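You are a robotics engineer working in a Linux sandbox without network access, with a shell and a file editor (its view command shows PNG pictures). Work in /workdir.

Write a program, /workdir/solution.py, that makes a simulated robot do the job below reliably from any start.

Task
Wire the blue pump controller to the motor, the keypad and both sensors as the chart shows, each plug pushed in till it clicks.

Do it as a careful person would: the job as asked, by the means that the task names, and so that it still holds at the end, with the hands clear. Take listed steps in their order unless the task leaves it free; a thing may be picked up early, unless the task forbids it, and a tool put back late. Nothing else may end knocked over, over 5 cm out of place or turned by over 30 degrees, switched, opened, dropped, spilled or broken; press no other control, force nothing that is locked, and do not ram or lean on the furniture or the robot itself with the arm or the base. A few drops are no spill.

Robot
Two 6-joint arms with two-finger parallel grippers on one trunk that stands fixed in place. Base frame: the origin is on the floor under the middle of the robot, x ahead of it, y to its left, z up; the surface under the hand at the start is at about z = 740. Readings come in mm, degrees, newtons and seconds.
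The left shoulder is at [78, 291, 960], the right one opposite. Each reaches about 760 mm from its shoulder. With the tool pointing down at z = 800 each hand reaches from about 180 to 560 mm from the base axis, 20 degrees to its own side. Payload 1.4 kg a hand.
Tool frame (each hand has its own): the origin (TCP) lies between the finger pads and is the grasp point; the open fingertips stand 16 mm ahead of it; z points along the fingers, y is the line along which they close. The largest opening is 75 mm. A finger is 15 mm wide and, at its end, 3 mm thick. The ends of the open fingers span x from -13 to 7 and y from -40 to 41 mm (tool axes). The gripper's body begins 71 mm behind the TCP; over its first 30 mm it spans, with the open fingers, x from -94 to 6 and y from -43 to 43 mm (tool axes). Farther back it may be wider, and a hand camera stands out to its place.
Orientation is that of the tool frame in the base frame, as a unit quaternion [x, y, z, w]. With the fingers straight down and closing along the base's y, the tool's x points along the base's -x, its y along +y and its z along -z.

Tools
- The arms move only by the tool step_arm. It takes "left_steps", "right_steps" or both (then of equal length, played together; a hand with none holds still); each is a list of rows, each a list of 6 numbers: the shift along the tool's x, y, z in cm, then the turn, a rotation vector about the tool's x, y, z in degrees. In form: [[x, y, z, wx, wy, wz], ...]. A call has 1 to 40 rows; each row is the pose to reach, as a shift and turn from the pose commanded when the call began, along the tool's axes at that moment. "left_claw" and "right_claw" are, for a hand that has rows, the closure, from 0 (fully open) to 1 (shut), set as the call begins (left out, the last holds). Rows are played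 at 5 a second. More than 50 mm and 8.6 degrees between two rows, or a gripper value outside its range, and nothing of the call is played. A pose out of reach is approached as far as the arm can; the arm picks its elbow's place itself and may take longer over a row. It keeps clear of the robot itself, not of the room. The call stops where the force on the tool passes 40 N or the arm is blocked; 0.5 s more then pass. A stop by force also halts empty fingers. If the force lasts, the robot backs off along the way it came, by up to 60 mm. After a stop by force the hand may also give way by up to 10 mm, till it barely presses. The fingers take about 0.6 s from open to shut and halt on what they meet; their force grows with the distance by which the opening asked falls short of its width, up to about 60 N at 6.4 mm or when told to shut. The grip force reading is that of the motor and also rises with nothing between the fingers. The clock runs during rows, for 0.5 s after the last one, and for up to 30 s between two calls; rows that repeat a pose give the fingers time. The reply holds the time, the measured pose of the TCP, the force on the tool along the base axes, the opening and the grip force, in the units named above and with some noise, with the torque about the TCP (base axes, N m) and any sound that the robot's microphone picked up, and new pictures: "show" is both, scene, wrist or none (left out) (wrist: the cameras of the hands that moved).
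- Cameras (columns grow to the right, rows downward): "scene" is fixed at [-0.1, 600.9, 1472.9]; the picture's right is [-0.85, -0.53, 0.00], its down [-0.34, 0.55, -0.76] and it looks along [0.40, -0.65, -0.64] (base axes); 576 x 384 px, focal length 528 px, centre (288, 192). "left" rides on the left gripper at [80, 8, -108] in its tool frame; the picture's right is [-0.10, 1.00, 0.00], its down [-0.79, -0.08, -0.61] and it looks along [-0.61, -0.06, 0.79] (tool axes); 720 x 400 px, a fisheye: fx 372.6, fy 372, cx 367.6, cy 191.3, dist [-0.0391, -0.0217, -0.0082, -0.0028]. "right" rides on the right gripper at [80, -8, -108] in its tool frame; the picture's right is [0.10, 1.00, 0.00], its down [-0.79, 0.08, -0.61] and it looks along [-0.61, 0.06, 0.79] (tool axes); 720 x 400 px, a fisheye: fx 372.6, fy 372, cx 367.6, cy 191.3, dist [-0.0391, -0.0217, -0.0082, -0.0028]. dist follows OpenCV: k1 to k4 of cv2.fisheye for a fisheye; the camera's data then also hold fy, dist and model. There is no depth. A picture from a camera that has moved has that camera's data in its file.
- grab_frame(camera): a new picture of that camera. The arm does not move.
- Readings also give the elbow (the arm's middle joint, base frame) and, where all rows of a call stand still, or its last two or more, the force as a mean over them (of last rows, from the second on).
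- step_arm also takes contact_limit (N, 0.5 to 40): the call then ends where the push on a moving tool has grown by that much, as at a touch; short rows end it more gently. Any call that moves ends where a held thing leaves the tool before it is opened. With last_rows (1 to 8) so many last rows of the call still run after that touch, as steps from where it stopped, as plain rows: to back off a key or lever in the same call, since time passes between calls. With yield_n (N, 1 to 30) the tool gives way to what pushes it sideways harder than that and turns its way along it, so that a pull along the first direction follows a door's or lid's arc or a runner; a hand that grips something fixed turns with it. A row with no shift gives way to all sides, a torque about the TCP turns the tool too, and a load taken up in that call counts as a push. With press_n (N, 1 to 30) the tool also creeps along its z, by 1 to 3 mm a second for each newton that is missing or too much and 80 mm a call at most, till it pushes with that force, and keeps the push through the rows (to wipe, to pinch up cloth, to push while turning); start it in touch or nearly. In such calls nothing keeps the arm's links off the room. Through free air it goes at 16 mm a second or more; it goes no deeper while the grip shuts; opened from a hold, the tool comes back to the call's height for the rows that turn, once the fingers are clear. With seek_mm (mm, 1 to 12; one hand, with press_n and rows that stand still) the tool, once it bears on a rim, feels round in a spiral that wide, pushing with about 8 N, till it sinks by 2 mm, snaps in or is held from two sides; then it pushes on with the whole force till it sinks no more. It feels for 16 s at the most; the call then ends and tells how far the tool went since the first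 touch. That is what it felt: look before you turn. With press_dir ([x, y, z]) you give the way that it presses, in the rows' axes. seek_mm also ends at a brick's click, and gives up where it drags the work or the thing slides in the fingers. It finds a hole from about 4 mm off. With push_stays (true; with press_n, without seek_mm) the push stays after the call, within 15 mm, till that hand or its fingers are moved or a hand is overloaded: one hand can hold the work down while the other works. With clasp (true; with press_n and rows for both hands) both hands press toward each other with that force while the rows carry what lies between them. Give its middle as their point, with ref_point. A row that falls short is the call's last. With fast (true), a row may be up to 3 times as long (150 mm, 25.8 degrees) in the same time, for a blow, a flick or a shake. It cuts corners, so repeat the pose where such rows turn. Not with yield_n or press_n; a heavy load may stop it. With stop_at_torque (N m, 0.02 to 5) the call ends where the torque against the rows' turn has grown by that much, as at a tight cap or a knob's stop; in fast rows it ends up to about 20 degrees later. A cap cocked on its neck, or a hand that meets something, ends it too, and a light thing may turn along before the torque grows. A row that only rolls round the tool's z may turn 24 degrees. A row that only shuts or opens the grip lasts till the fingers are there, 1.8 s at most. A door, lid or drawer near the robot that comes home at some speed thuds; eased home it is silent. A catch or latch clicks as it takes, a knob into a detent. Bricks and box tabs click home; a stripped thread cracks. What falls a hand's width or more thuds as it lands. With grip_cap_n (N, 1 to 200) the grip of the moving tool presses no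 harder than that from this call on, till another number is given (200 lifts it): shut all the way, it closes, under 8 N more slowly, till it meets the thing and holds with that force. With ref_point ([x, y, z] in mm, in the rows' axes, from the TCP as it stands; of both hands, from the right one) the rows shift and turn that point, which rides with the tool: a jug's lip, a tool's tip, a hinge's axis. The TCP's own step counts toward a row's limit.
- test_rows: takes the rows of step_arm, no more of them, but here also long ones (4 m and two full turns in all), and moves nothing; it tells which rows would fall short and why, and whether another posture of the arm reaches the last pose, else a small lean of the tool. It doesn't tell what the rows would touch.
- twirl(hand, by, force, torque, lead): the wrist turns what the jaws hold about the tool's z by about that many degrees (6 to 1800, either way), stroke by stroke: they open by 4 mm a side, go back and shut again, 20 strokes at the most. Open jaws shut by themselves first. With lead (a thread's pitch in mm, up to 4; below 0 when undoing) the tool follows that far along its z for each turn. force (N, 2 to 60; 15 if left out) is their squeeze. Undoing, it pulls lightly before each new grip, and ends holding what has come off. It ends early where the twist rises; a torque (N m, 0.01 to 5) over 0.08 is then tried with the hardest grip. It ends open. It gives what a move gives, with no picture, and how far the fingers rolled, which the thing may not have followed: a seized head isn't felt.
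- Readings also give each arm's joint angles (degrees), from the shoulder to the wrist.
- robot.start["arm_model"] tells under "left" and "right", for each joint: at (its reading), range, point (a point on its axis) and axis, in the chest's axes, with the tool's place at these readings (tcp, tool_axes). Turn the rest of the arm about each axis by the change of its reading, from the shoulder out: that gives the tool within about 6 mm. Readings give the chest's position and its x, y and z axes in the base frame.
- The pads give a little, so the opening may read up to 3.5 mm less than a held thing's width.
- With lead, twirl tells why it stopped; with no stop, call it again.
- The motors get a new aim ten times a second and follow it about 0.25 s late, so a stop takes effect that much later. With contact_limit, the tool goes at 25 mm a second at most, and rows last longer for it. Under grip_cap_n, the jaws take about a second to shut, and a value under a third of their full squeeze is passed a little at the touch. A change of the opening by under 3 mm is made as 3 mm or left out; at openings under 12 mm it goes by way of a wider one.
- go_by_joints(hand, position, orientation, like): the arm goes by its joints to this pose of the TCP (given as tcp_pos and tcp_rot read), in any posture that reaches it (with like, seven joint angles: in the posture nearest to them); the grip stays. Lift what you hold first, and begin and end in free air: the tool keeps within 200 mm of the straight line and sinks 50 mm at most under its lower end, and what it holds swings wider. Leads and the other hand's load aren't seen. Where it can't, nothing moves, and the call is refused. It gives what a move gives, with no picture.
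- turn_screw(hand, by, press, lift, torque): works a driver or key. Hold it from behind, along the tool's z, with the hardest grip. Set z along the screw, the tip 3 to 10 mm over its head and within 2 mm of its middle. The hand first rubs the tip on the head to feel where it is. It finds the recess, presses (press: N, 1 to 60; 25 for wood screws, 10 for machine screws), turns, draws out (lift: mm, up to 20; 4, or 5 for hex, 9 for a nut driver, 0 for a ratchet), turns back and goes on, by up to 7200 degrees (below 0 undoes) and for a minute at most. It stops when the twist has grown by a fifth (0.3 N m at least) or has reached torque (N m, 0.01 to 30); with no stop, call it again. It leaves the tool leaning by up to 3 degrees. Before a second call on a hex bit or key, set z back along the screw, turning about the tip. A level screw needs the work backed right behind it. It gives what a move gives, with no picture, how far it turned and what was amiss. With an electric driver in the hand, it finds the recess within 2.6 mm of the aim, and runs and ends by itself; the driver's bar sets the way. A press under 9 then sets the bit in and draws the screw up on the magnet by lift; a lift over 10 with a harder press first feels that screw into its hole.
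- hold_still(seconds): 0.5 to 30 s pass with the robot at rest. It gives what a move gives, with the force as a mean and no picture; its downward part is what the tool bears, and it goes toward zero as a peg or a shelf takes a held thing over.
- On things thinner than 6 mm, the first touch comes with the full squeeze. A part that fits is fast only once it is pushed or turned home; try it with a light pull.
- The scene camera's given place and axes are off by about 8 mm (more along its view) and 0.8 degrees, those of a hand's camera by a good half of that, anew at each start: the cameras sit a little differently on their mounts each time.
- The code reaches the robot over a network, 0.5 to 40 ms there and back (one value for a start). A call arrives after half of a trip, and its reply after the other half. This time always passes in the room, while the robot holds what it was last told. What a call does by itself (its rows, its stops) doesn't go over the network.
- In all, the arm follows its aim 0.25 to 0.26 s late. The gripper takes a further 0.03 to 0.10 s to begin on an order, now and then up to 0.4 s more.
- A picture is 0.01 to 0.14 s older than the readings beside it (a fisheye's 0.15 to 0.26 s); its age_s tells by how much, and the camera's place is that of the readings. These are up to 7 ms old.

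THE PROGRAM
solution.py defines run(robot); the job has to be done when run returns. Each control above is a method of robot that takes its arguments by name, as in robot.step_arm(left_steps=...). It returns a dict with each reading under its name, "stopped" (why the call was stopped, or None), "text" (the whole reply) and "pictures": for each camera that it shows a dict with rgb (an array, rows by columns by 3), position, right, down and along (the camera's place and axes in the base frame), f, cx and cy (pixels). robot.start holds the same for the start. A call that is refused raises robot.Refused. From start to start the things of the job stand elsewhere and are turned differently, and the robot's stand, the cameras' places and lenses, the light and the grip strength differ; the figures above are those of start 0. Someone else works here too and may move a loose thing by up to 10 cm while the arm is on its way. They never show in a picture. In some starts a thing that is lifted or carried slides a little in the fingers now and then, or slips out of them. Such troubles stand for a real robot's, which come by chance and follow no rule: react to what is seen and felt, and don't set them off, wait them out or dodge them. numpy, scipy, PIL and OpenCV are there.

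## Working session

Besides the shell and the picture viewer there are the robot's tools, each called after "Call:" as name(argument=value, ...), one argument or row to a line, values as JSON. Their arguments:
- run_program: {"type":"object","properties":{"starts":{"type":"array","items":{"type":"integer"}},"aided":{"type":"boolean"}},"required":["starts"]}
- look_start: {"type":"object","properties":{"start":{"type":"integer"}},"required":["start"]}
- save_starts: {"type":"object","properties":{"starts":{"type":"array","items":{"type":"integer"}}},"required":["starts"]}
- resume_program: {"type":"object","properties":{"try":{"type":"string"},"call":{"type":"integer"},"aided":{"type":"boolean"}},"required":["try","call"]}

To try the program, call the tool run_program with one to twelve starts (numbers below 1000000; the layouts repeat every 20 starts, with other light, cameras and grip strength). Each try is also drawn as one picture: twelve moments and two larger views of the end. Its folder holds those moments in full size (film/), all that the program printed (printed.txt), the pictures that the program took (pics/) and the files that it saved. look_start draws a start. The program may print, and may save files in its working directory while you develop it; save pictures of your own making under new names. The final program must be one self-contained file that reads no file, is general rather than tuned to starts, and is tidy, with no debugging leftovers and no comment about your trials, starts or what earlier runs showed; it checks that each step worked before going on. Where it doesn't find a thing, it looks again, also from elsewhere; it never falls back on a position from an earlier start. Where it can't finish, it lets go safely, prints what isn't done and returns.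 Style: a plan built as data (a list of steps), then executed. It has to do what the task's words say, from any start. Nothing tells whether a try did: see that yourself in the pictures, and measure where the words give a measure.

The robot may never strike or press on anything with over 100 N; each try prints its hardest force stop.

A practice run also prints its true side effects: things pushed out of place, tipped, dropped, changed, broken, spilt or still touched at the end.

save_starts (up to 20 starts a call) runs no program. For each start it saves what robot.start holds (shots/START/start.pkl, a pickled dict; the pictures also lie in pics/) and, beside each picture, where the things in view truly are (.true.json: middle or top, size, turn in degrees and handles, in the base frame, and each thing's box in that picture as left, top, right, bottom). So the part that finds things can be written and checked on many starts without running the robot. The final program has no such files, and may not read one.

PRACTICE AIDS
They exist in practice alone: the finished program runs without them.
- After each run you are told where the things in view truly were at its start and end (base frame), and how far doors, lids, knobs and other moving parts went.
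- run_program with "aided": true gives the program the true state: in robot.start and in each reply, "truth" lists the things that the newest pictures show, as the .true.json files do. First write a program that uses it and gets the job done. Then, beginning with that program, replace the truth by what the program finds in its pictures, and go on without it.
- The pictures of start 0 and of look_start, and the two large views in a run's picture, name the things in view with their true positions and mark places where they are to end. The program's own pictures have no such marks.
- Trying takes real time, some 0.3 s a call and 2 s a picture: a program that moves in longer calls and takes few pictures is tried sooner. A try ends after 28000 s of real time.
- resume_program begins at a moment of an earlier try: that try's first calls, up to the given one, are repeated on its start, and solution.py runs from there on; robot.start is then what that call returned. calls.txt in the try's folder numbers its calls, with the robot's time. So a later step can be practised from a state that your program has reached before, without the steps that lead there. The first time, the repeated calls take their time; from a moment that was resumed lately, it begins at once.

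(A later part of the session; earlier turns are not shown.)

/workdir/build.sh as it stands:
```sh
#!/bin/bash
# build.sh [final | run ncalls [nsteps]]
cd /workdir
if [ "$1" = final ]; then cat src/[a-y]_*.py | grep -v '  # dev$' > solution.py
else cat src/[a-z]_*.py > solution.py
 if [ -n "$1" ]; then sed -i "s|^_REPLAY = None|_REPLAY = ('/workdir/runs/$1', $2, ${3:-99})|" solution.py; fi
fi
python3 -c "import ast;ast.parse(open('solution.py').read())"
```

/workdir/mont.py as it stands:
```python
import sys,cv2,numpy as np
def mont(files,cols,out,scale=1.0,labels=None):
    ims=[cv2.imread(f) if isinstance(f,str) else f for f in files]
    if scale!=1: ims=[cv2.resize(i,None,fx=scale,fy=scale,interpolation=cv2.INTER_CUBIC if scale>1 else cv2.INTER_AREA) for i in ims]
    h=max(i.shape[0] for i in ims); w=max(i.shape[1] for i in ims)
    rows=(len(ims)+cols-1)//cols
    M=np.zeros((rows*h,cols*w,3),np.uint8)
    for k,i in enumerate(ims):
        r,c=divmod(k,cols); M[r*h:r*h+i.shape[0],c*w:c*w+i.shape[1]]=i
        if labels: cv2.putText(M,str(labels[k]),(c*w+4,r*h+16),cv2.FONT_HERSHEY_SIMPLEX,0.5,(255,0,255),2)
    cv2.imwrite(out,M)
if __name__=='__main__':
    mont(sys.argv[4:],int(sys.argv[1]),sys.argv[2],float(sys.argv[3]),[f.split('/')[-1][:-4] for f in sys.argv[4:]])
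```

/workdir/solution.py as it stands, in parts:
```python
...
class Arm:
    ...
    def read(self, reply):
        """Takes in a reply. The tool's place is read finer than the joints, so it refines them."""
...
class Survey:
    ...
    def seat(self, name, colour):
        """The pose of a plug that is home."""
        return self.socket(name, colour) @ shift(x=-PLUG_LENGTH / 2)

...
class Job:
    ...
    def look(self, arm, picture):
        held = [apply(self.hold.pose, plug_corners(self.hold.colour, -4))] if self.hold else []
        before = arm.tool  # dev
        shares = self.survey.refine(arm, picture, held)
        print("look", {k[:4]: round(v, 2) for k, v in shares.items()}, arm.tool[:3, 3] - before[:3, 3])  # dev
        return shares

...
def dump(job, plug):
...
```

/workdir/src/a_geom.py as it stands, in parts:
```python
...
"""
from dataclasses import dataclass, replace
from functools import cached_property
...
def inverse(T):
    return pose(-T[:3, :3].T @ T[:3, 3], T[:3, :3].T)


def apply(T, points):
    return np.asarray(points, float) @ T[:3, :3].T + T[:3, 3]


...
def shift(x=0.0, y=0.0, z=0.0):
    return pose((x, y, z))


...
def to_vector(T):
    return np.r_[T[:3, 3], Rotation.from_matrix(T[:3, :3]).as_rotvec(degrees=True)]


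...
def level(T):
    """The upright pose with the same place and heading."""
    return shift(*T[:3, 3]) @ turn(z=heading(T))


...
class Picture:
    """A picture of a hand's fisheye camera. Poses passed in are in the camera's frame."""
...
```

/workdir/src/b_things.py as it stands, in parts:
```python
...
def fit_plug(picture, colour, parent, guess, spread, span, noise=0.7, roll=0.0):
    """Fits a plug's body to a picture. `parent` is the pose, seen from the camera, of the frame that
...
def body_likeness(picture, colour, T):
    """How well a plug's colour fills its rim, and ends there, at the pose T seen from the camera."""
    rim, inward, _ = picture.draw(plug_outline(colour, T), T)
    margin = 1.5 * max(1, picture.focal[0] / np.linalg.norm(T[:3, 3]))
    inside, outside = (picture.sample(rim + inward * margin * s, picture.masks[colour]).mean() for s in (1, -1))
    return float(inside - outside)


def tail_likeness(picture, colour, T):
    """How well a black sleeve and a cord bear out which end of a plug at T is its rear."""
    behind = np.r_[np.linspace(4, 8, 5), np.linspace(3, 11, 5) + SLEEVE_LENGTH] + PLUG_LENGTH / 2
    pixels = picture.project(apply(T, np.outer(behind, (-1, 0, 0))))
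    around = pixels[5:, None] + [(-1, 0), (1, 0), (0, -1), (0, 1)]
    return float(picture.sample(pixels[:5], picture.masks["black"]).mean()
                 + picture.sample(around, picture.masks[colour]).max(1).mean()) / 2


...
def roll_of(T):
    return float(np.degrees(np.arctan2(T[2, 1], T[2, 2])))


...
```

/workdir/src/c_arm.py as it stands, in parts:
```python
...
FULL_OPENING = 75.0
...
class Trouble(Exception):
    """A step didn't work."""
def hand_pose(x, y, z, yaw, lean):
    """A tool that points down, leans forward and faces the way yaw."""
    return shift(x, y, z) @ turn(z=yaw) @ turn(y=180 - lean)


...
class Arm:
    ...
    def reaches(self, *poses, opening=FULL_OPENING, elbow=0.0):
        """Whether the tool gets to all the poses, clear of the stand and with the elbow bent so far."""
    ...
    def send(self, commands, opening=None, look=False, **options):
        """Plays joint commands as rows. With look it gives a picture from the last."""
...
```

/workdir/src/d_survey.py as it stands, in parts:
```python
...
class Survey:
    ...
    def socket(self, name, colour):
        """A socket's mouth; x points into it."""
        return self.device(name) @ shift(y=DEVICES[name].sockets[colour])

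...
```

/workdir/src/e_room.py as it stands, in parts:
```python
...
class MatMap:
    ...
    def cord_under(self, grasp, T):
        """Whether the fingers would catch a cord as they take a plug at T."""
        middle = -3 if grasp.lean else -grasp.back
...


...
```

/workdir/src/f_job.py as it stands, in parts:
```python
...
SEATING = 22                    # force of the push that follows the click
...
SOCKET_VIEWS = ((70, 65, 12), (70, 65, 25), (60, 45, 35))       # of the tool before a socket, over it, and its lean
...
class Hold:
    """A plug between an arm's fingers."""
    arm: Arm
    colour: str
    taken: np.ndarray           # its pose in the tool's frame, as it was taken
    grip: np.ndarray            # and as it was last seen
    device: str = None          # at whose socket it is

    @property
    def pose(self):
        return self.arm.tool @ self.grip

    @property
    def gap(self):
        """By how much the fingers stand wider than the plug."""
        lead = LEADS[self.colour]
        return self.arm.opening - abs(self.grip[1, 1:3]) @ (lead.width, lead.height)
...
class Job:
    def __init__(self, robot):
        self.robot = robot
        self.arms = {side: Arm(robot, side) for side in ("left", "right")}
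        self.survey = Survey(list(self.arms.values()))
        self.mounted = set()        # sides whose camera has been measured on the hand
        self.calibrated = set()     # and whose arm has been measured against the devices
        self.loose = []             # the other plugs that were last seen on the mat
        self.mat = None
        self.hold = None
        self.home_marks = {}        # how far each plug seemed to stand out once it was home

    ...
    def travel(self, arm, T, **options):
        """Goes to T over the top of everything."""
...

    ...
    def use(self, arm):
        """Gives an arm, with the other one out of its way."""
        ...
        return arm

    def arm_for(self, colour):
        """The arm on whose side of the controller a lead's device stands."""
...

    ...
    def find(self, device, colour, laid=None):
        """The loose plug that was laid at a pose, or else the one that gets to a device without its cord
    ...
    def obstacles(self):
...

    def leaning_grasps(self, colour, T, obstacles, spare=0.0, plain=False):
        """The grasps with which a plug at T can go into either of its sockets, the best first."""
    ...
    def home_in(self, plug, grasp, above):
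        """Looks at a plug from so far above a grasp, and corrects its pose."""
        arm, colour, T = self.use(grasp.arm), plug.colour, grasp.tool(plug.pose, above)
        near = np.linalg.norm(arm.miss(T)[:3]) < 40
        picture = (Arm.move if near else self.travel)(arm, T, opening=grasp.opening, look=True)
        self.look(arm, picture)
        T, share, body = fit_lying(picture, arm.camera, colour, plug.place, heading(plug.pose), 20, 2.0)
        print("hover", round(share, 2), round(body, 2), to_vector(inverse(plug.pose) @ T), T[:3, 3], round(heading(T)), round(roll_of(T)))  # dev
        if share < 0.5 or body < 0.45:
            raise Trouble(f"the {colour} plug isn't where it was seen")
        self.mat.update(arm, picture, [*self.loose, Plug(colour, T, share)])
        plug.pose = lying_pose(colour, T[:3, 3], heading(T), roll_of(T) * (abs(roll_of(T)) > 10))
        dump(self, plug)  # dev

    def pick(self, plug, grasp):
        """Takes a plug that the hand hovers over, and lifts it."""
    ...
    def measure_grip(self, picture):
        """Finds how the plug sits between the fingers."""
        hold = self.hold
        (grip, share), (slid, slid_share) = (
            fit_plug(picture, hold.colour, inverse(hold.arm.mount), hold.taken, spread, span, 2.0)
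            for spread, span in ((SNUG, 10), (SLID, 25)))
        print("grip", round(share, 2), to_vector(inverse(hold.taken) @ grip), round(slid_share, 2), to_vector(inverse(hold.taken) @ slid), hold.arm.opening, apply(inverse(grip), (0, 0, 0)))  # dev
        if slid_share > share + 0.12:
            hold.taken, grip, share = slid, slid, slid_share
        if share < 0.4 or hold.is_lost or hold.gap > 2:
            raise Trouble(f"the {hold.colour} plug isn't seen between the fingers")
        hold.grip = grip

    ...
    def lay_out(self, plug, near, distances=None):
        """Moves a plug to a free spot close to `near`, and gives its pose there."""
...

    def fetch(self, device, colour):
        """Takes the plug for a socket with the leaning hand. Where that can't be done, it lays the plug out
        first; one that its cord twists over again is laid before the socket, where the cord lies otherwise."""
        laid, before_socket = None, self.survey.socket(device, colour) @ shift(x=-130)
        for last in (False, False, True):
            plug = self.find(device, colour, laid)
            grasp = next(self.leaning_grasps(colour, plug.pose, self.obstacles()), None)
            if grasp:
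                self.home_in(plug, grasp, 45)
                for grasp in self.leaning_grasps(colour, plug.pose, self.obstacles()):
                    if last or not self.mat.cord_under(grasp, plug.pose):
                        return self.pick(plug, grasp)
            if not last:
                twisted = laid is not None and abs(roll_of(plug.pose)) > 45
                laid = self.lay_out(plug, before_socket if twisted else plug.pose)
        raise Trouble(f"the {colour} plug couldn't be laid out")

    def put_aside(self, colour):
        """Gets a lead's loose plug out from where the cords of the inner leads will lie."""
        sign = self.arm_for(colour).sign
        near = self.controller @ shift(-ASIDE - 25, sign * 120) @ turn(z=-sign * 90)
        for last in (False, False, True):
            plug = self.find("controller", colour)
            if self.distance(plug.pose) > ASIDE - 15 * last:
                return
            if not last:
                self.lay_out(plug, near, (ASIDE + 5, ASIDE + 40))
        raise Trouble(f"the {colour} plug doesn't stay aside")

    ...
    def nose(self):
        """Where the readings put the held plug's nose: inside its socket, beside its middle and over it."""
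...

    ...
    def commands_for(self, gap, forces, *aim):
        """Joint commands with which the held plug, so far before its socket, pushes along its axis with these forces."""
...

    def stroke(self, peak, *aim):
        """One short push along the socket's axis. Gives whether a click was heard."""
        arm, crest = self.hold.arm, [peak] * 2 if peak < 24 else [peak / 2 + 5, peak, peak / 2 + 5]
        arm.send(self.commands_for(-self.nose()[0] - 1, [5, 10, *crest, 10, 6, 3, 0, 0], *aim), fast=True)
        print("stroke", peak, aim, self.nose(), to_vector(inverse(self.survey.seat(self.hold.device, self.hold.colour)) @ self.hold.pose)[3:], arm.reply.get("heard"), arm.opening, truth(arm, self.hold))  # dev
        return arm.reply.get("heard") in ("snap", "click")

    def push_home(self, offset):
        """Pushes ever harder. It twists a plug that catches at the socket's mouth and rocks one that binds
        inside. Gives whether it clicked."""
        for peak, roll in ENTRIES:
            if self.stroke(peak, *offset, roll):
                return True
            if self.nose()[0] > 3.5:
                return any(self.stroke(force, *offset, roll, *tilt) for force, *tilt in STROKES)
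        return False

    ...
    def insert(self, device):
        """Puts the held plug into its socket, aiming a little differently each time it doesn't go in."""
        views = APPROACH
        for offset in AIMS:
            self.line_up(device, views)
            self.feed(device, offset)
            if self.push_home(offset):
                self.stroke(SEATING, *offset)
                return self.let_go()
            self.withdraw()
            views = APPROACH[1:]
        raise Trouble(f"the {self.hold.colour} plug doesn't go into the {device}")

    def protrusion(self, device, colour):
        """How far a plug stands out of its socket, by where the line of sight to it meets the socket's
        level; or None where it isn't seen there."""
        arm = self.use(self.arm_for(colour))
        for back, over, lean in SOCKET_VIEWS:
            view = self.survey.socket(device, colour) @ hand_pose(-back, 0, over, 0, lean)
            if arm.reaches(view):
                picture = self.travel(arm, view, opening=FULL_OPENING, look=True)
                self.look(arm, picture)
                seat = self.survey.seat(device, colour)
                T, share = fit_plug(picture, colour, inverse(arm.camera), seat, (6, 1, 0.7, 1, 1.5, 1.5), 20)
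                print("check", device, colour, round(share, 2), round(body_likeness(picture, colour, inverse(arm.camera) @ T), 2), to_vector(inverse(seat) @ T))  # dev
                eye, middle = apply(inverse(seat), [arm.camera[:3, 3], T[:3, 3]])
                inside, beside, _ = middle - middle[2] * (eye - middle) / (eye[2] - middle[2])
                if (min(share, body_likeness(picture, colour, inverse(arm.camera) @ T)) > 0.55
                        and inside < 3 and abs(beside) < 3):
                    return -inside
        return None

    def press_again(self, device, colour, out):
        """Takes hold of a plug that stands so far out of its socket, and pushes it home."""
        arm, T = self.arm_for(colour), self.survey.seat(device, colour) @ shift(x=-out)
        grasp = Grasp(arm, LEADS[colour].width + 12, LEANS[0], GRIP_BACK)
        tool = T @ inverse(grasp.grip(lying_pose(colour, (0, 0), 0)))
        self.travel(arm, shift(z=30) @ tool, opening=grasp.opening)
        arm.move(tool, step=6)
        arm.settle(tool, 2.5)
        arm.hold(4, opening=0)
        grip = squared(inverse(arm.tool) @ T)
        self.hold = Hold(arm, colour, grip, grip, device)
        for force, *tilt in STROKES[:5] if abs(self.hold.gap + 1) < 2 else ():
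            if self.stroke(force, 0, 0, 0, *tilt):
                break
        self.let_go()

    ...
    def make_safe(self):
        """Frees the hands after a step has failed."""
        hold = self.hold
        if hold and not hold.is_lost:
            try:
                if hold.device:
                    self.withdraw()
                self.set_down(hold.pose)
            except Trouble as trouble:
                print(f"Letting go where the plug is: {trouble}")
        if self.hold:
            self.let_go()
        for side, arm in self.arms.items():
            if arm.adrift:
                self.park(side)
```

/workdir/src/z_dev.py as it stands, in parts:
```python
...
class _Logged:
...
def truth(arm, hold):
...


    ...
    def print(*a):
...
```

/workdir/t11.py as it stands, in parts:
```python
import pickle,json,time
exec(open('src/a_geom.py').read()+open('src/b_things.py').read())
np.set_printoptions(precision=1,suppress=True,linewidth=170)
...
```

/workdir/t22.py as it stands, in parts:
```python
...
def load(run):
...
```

```bash
cd /workdir; grep -E '^\[(2[1-4])\] grip' runs/032_start68/out.txt; grep -E '^\[(15[0-5])\] grip' runs/032_start27/out.txt;  grep -E '^\[(79|80|81)\]' runs/032_start43/out.txt | cut -c1-200; grep -E '^\[(180)\]' runs/032_start68/out.txt | cut -c1-200; python3 - <<'E'
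import pickle,numpy as np,cv2
from mont import mont
ims=[];lab=[]
for r,i in (('032_start68',22),('032_start27',152),('032_start43',79),('032_start68',180)):
    L=pickle.load(open(f'/workdir/runs/{r}/log.pkl','rb'))
    for h,p in L[i][2]['pictures'].items(): ims.append(np.ascontiguousarray(np.asarray(p['rgb'])[60:280,200:560,::-1])); lab.append(f'{r} {i}')
mont(ims,2,'/workdir/tmp/pv.png',2.0,lab)
E
```

```text
[22] grip 0.41 [ 0.2   0.27  0.88 -0.03  0.12  0.16] 0.5 [-0.15  0.22  1.2  -0.01  0.81  0.18] 12.9 [-8.61 -0.25 10.9 ]
[23] grip 0.67 [ 0.28  0.17 -0.79  0.01  2.25  0.12] 0.71 [ 0.08  0.14 -0.63  0.01  3.71  0.13] 12.9 [-9.16 -0.15 12.25]
[24] grip 0.74 [-0.14  0.17 -0.95  0.01  1.57  0.11] 0.75 [-0.27  0.15 -0.9   0.02  2.43  0.12] 12.9 [-8.59 -0.16 12.53]
[152] grip 0.41 [ 1.03  0.02 -0.3   0.01  0.2   0.29] 0.54 [7.12 0.14 0.14 0.01 0.86 0.21] 13.0 [-5.54  0.01 11.33]
[153] grip 0.78 [ 0.01  0.05  0.26 -0.   -1.31  0.18] 0.81 [ 0.83  0.09 -0.1  -0.02 -2.57  0.15] 13.0 [-11.52  -0.11  10.74]
[154] grip 0.81 [-0.1   0.04  0.37  0.01 -1.17  0.15] 0.84 [ 0.18  0.06  0.18 -0.   -2.26  0.13] 13.0 [-11.43  -0.1   10.6 ]
[155] grip 0.79 [-0.01  0.03  0.32  0.01 -1.21  0.15] 0.79 [ 0.55  0.07  0.03 -0.01 -2.42  0.12] 13.0 [-11.52  -0.1   10.66]
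[79] look {'keyp': 1.0, 'moto': 0.97} [ 0.77  0.53 -0.62]
[79] check motor red 0.62 0.48 [-0.87  0.25  0.9   0.28  0.59 -0.06]
[80] look {'keyp': 1.0, 'moto': 0.95} [-0.55 -0.32  0.08]
[80] check motor red 0.6 0.49 [-1.36  0.17  0.99  0.21  0.08 -0.31]
[81] look {'keyp': 1.0, 'moto': 0.94} [-0.15  0.07  0.56]
[81] check motor red 0.67 0.62 [-1.2   0.08  0.76  0.3   0.21 -0.06]
[81] STEP put the other red plug aside
[180] look {'cont': 0.99, 'keyp': 1.0, 'moto': 1.0, 'pres': 0.92} [-0.53  0.24 -0.72]
[180] check controller yellow 0.75 0.69 [11.9   0.19  1.01  0.9  -2.81 -0.02]
```

View /workdir/tmp/pv.png

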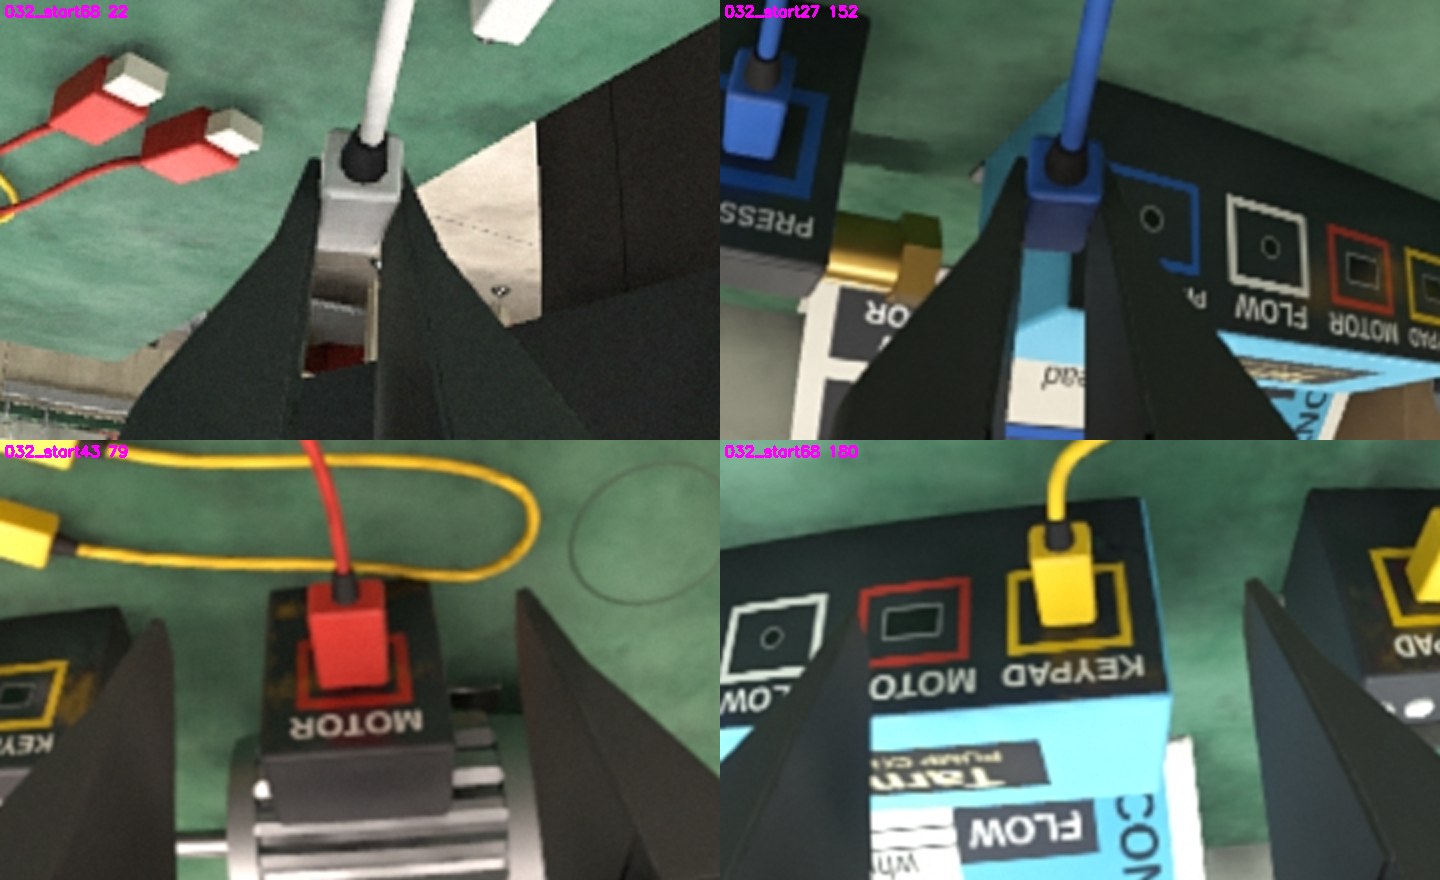

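```bash
cd /workdir; cat > rp.py <<'E'
# replay helper: runs a run's own code on its log, with hooks
import pickle,numpy as np
np.set_printoptions(precision=2,suppress=True,linewidth=200)
def load(run):
    folder='/workdir/runs/'+run
    log=pickle.load(open(folder+'/log.pkl','rb'))
    class R:
        Refused=KeyError
        start,n=log[0][2],0
        def __getattr__(self,name):
            def call(**k):
                R.n+=1
                return log[R.n][2]
            return call
    g={'__name__':'__main__'}
    exec(open(folder+'/solution.py').read(),g)
    g['print']=lambda *a:None; g['dump']=lambda *a:None
    return g,R,log
E
cat > t38.py <<'E'
# caches the check pictures with camera and seats
import sys,rp,pickle,inspect
for run in sys.argv[1:]:
    g,R,log=rp.load(run); J=g['Job']; look=J.look; out=[]
    def l2(self,arm,picture):
        s=look(self,arm,picture); f=inspect.currentframe().f_back
        if f.f_code.co_name=='protrusion':
            seats={(n,c):(self.survey.seat(n,c),(n,c) in self.survey.occupied) for n in self.survey.found for c in g['DEVICES'][n].sockets}
            out.append((run,R.n,log[R.n][2]['pictures'][arm.side],arm.camera,(f.f_locals['device'],f.f_locals['colour']),seats))
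        return s
    J.look=l2; g['_run'](R()); pickle.dump(out,open(f'tmp/chk_{run}.pkl','wb'))
E
(python3 t38.py 032_start43 032_start68 032_start29 032_start24 032_start25 028_start28 032_start34 & python3 t38.py 032_start27 032_start30 032_start31 032_start36 032_start41 032_start48 028_start37; wait) 2>&1 | tail; ls tmp/chk*
```

```text
tmp/chk_028_start28.pkl
tmp/chk_028_start37.pkl
tmp/chk_032_start24.pkl
tmp/chk_032_start25.pkl
tmp/chk_032_start27.pkl
tmp/chk_032_start29.pkl
tmp/chk_032_start30.pkl
tmp/chk_032_start31.pkl
tmp/chk_032_start34.pkl
tmp/chk_032_start36.pkl
tmp/chk_032_start41.pkl
tmp/chk_032_start43.pkl
tmp/chk_032_start48.pkl
tmp/chk_032_start68.pkl
```

```bash
cd /workdir; cat > t39.py <<'E'
from dev import *
import collections
P=collections.defaultdict(list);N=collections.defaultdict(list)
def check(picture,camera,colour,seat):
    view=inverse(camera)
    fits=[]
    for out in (0,5,10):
        T,share=fit_plug(picture,colour,view,seat@shift(x=-out),(3,1,0.7,1,1.5,1.5),5)
        body=body_likeness(picture,colour,view@T)
        eye,middle=apply(inverse(seat),[camera[:3,3],T[:3,3]])
        inside,beside,_=middle-middle[2]*(eye-middle)/(eye[2]-middle[2])
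        fits.append((share+body,share,body,inside,beside))
    ok=[f for f in fits if f[3]<3 and abs(f[4])<3]
    return max(ok) if ok else (0,0,0,0,0)
for f in sorted(glob.glob('tmp/chk_*.pkl')):
    for run,n,data,camera,key,seats in pickle.load(open(f,'rb')):
        p=Picture(data)
        for k,(seat,occ) in seats.items():
            if k==key or (not occ and k[0]==key[0] and np.linalg.norm(seat[:3,3]-seats[key][0][:3,3])<60):
                r=check(p,camera,k[1],seat)
                bad=run=='028_start28' and k==('controller','red')
                (P if occ and not bad else N)[k[1]].append((*np.round(r,2).tolist(),run,n))
for c in P:
    a=np.array([x[:5] for x in P[c]]); print('full',c,len(a),'inside',np.percentile(a[:,3],[0,5,50,95,100]),'beside',np.percentile(a[:,4],[0,100]),sorted(P[c])[:3])
for c in N: print('empty',c,len(N[c]),sorted(N[c])[-4:])
E
python3 t39.py
```

```text
full white 56 inside [-0.93 -0.55  0.03  0.53  0.61] beside [-0.25  0.31] [(1.66, 0.91, 0.75, 0.28, -0.07, '032_start34', 204), (1.68, 0.85, 0.82, 0.57, -0.17, '032_start36', 36), (1.68, 0.85, 0.83, 0.04, 0.18, '032_start68', 35)]
full red 56 inside [-1.01 -0.76 -0.29  0.3   0.54] beside [-0.44  0.6 ] [(1.1, 0.6, 0.5, -0.08, 0.13, '032_start43', 80), (1.11, 0.62, 0.48, 0.01, 0.2, '032_start43', 79), (1.28, 0.65, 0.62, 0.29, 0.01, '032_start43', 81)]
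full blue 52 inside [-0.97 -0.5  -0.11  0.25  0.38] beside [-0.27  0.16] [(1.56, 0.82, 0.74, -0.1, 0.06, '032_start34', 206), (1.59, 0.81, 0.78, -0.04, -0.06, '032_start36', 99), (1.59, 0.83, 0.76, -0.26, -0.09, '032_start36', 214)]
full yellow 58 inside [-1.39 -0.5   0.02  0.33  0.89] beside [-0.16  0.5 ] [(1.63, 0.86, 0.77, 0.43, 0.25, '032_start68', 180), (1.65, 0.85, 0.8, 0.89, 0.25, '032_start68', 181), (1.72, 0.87, 0.85, 0.16, -0.11, '032_start36', 217)]
empty white 29 [(0.24, 0.13, 0.11, -17.67, -2.1, '032_start68', 205), (0.25, 0.14, 0.11, -17.67, -0.17, '032_start24', 182), (0.26, 0.14, 0.13, -17.75, -1.48, '032_start43', 205), (0.27, 0.15, 0.13, -18.09, -0.97, '032_start30', 168)]
empty red 22 [(0.2, 0.15, 0.04, 0.11, 1.2, '032_start31', 147), (0.24, 0.2, 0.04, -16.77, 1.25, '032_start68', 181), (0.31, 0.22, 0.09, -6.61, -0.85, '032_start68', 180), (0.36, 0.18, 0.18, -18.28, 1.13, '032_start68', 179)]
empty blue 2 [(-0.0, 0.0, -0.0, -10.0, -0.0, '032_start29', 198), (0.01, 0.0, 0.01, -10.0, 0.0, '032_start29', 200)]
```

```bash
cd /workdir; python3 - <<'E'
p='src/f_job.py'; s=open(p).read()
def rep(a,b,c=1):
    global s
    assert s.count(a)==c,(a,s.count(a))
    s=s.replace(a,b)
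a=s.index('    def protrusion('); b=s.index('    def press_again(')
s=s[:a]+'''    def protrusion(self, device, colour):
        """How far a plug stands out of its socket, or None where it isn't seen there."""
        arm = self.use(self.arm_for(colour))
        for back, over, lean in SOCKET_VIEWS:
            view = self.survey.socket(device, colour) @ hand_pose(-back, 0, over, 0, lean)
            if arm.reaches(view):
                picture = self.travel(arm, view, opening=FULL_OPENING, look=True)
                self.look(arm, picture)
                score, out = fit_seated(picture, arm.camera, colour, self.survey.seat(device, colour))
                print("check", device, colour, round(score, 2), round(out, 2))  # dev
                if score > 0.85:
                    return out
        return None

'''+s[b:]
rep('''        if share < 0.5 or body < 0.45:
''','''        if share < 0.75 and min(share, body) < 0.5:     # glare can hide its colour, but not its rim
''')
rep('''        if share < 0.4 or hold.is_lost''','''        if share < 0.3 or hold.is_lost''')
rep('''    device: str = None          # at whose socket it is
''','''    device: str = None          # at whose socket it is
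    clicked: bool = False
''')
a=s.index('    def stroke('); b=s.index('    def push_home(')
s=s[:a]+'''    def stroke(self, peak, *aim):
        """One short push along the socket's axis. Gives whether the plug has clicked."""
        hold, crest = self.hold, [peak] * 2 if peak < 24 else [peak / 2 + 5, peak, peak / 2 + 5]
        try:
            hold.arm.send(self.commands_for(-self.nose()[0] - 1, [5, 10, *crest, 10, 6, 3, 0, 0], *aim), fast=True)
        finally:
            hold.clicked |= hold.arm.reply.get("heard") in ("snap", "click")
            print("stroke", peak, aim, self.nose(), to_vector(inverse(self.survey.seat(hold.device, hold.colour)) @ hold.pose)[3:], hold.arm.reply.get("heard"), hold.arm.opening, truth(hold.arm, hold))  # dev
        return hold.clicked

'''+s[b:]
rep('''        if hold and not hold.is_lost:
''','''        if hold and not hold.is_lost and not (hold.clicked and self.nose()[0] > 5):
''')
a=s.index('    def fetch('); b=s.index('    def put_aside(')
s=s[:a]+'''    def fetch(self, device, colour):
        """Takes the plug for a socket with the leaning hand. Where that can't be done, it lays the plug out first.
        One that keeps failing, or that its cord twists over again, is laid before the socket for a fresh start."""
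        self.fetches[device, colour] += 1
        laid, stubborn = None, self.fetches[device, colour] % 3 == 0
        for last in (False, False, True):
            plug = self.find(device, colour, laid)
            grasp = None if stubborn else next(self.leaning_grasps(colour, plug.pose, self.obstacles()), None)
            if grasp:
                self.home_in(plug, grasp, 45)
                for grasp in self.leaning_grasps(colour, plug.pose, self.obstacles()):
                    if last or not self.mat.cord_under(grasp, plug.pose):
                        return self.pick(plug, grasp)
            if not last:
                stubborn |= laid is not None and abs(roll_of(plug.pose)) > 45
                laid = self.lay_out(plug, self.survey.socket(device, colour) @ shift(x=-130) if stubborn else plug.pose)
                stubborn = False
        raise Trouble(f"the {colour} plug couldn't be laid out")

'''+s[b:]
rep('''        self.home_marks = {}        # how far''','''        self.fetches = Counter()    # how often a plug has been fetched for each socket
        self.home_marks = {}        # how far''')
rep('''            if self.push_home(offset):
                self.stroke(SEATING, *offset)
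''','''            if self.push_home(offset):
                self.stroke(SEATING, *offset)
''')
open(p,'w').write(s)

p='src/a_geom.py'; s=open(p).read()
rep('from dataclasses import','from collections import Counter\nfrom dataclasses import')
open(p,'w').write(s)

p='src/b_things.py'; s=open(p).read()
rep('''def tail_likeness(''','''def fit_seated(picture, camera, colour, seat):
    """How well a picture shows a plug in a socket, and how far it stands out: that is, where the
    line of sight to it meets the socket's level."""
    view, fits = inverse(camera), [(0.0, 0.0)]
    for out in (0, 5, 10):
        T, share = fit_plug(picture, colour, view, seat @ shift(x=-out), (3, 1, 0.7, 1, 1.5, 1.5), 5)
        eye, middle = apply(inverse(seat), [camera[:3, 3], T[:3, 3]])
        inside, beside, _ = middle - middle[2] * (eye - middle) / (eye[2] - middle[2])
        if inside < 3 and abs(beside) < 3:
            fits.append((share + body_likeness(picture, colour, view @ T), -inside))
    return max(fits)


def tail_likeness(''')
open(p,'w').write(s)
E
./build.sh; sed -n '/def withdraw/,/def protrusion/p' src/f_job.py
```

```text
    def withdraw(self):
        """Draws the held plug out of its socket, pulling ever harder."""
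        hold = self.hold
        for pull in PULLS:
            pulling = self.commands_for(-self.nose()[0], (-pull / 2, -pull, -pull)) if self.nose()[0] > 0 else []
            hold.arm.send(pulling + self.commands_for(20, (0, 0)), fast=True)
            print("pull", pull, self.nose(), hold.arm.opening, truth(hold.arm, hold))  # dev
            if self.nose()[0] < -8:
                hold.device = None
                return
        raise Trouble(f"the {hold.colour} plug is stuck in the {hold.device}")

    def insert(self, device):
        """Puts the held plug into its socket, aiming a little differently each time it doesn't go in."""
        views = APPROACH
        for offset in AIMS:
            self.line_up(device, views)
            self.feed(device, offset)
            if self.push_home(offset):
                self.stroke(SEATING, *offset)
                return self.let_go()
            self.withdraw()
            views = APPROACH[1:]
        raise Trouble(f"the {self.hold.colour} plug doesn't go into the {device}")

    def protrusion(self, device, colour):
```

```bash
cd /workdir && ls && cat build.sh && wc -l src/* solution.py
```

```text
build.sh
dev.py
lib0.py
mont.py
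old
pics
pv.py
rp.py
runs
shots
solution.py
src
start0
t1.py
t10.py
t11.py
t12.py
t13.py
t14.py
t15.py
t16.py
t17.py
t18.py
t19.py
t2.py
t20.py
t21.py
t22.py
t23.py
t24.py
t25.py
t26.py
t27.py
t28.py
t29.py
t3.py
t30.py
t31.py
t32.py
t33.py
t34.py
t35.py
t36.py
t37.py
t38.py
t39.py
t4.py
t5.py
t6.py
t7.py
t8.py
t9.py
tmp
vis0.py
#!/bin/bash
# build.sh [final | run ncalls [nsteps]]
cd /workdir
if [ "$1" = final ]; then cat src/[a-y]_*.py | grep -v '  # dev$' > solution.py
else cat src/[a-z]_*.py > solution.py
 if [ -n "$1" ]; then sed -i "s|^_REPLAY = None|_REPLAY = ('/workdir/runs/$1', $2, ${3:-99})|" solution.py; fi
fi
python3 -c "import ast;ast.parse(open('solution.py').read())"
   214 src/a_geom.py
   295 src/b_things.py
   199 src/c_arm.py
   165 src/d_survey.py
   141 src/e_room.py
   563 src/f_job.py
    55 src/g_plan.py
   155 src/z_dev.py
  1787 solution.py
  3574 total
```

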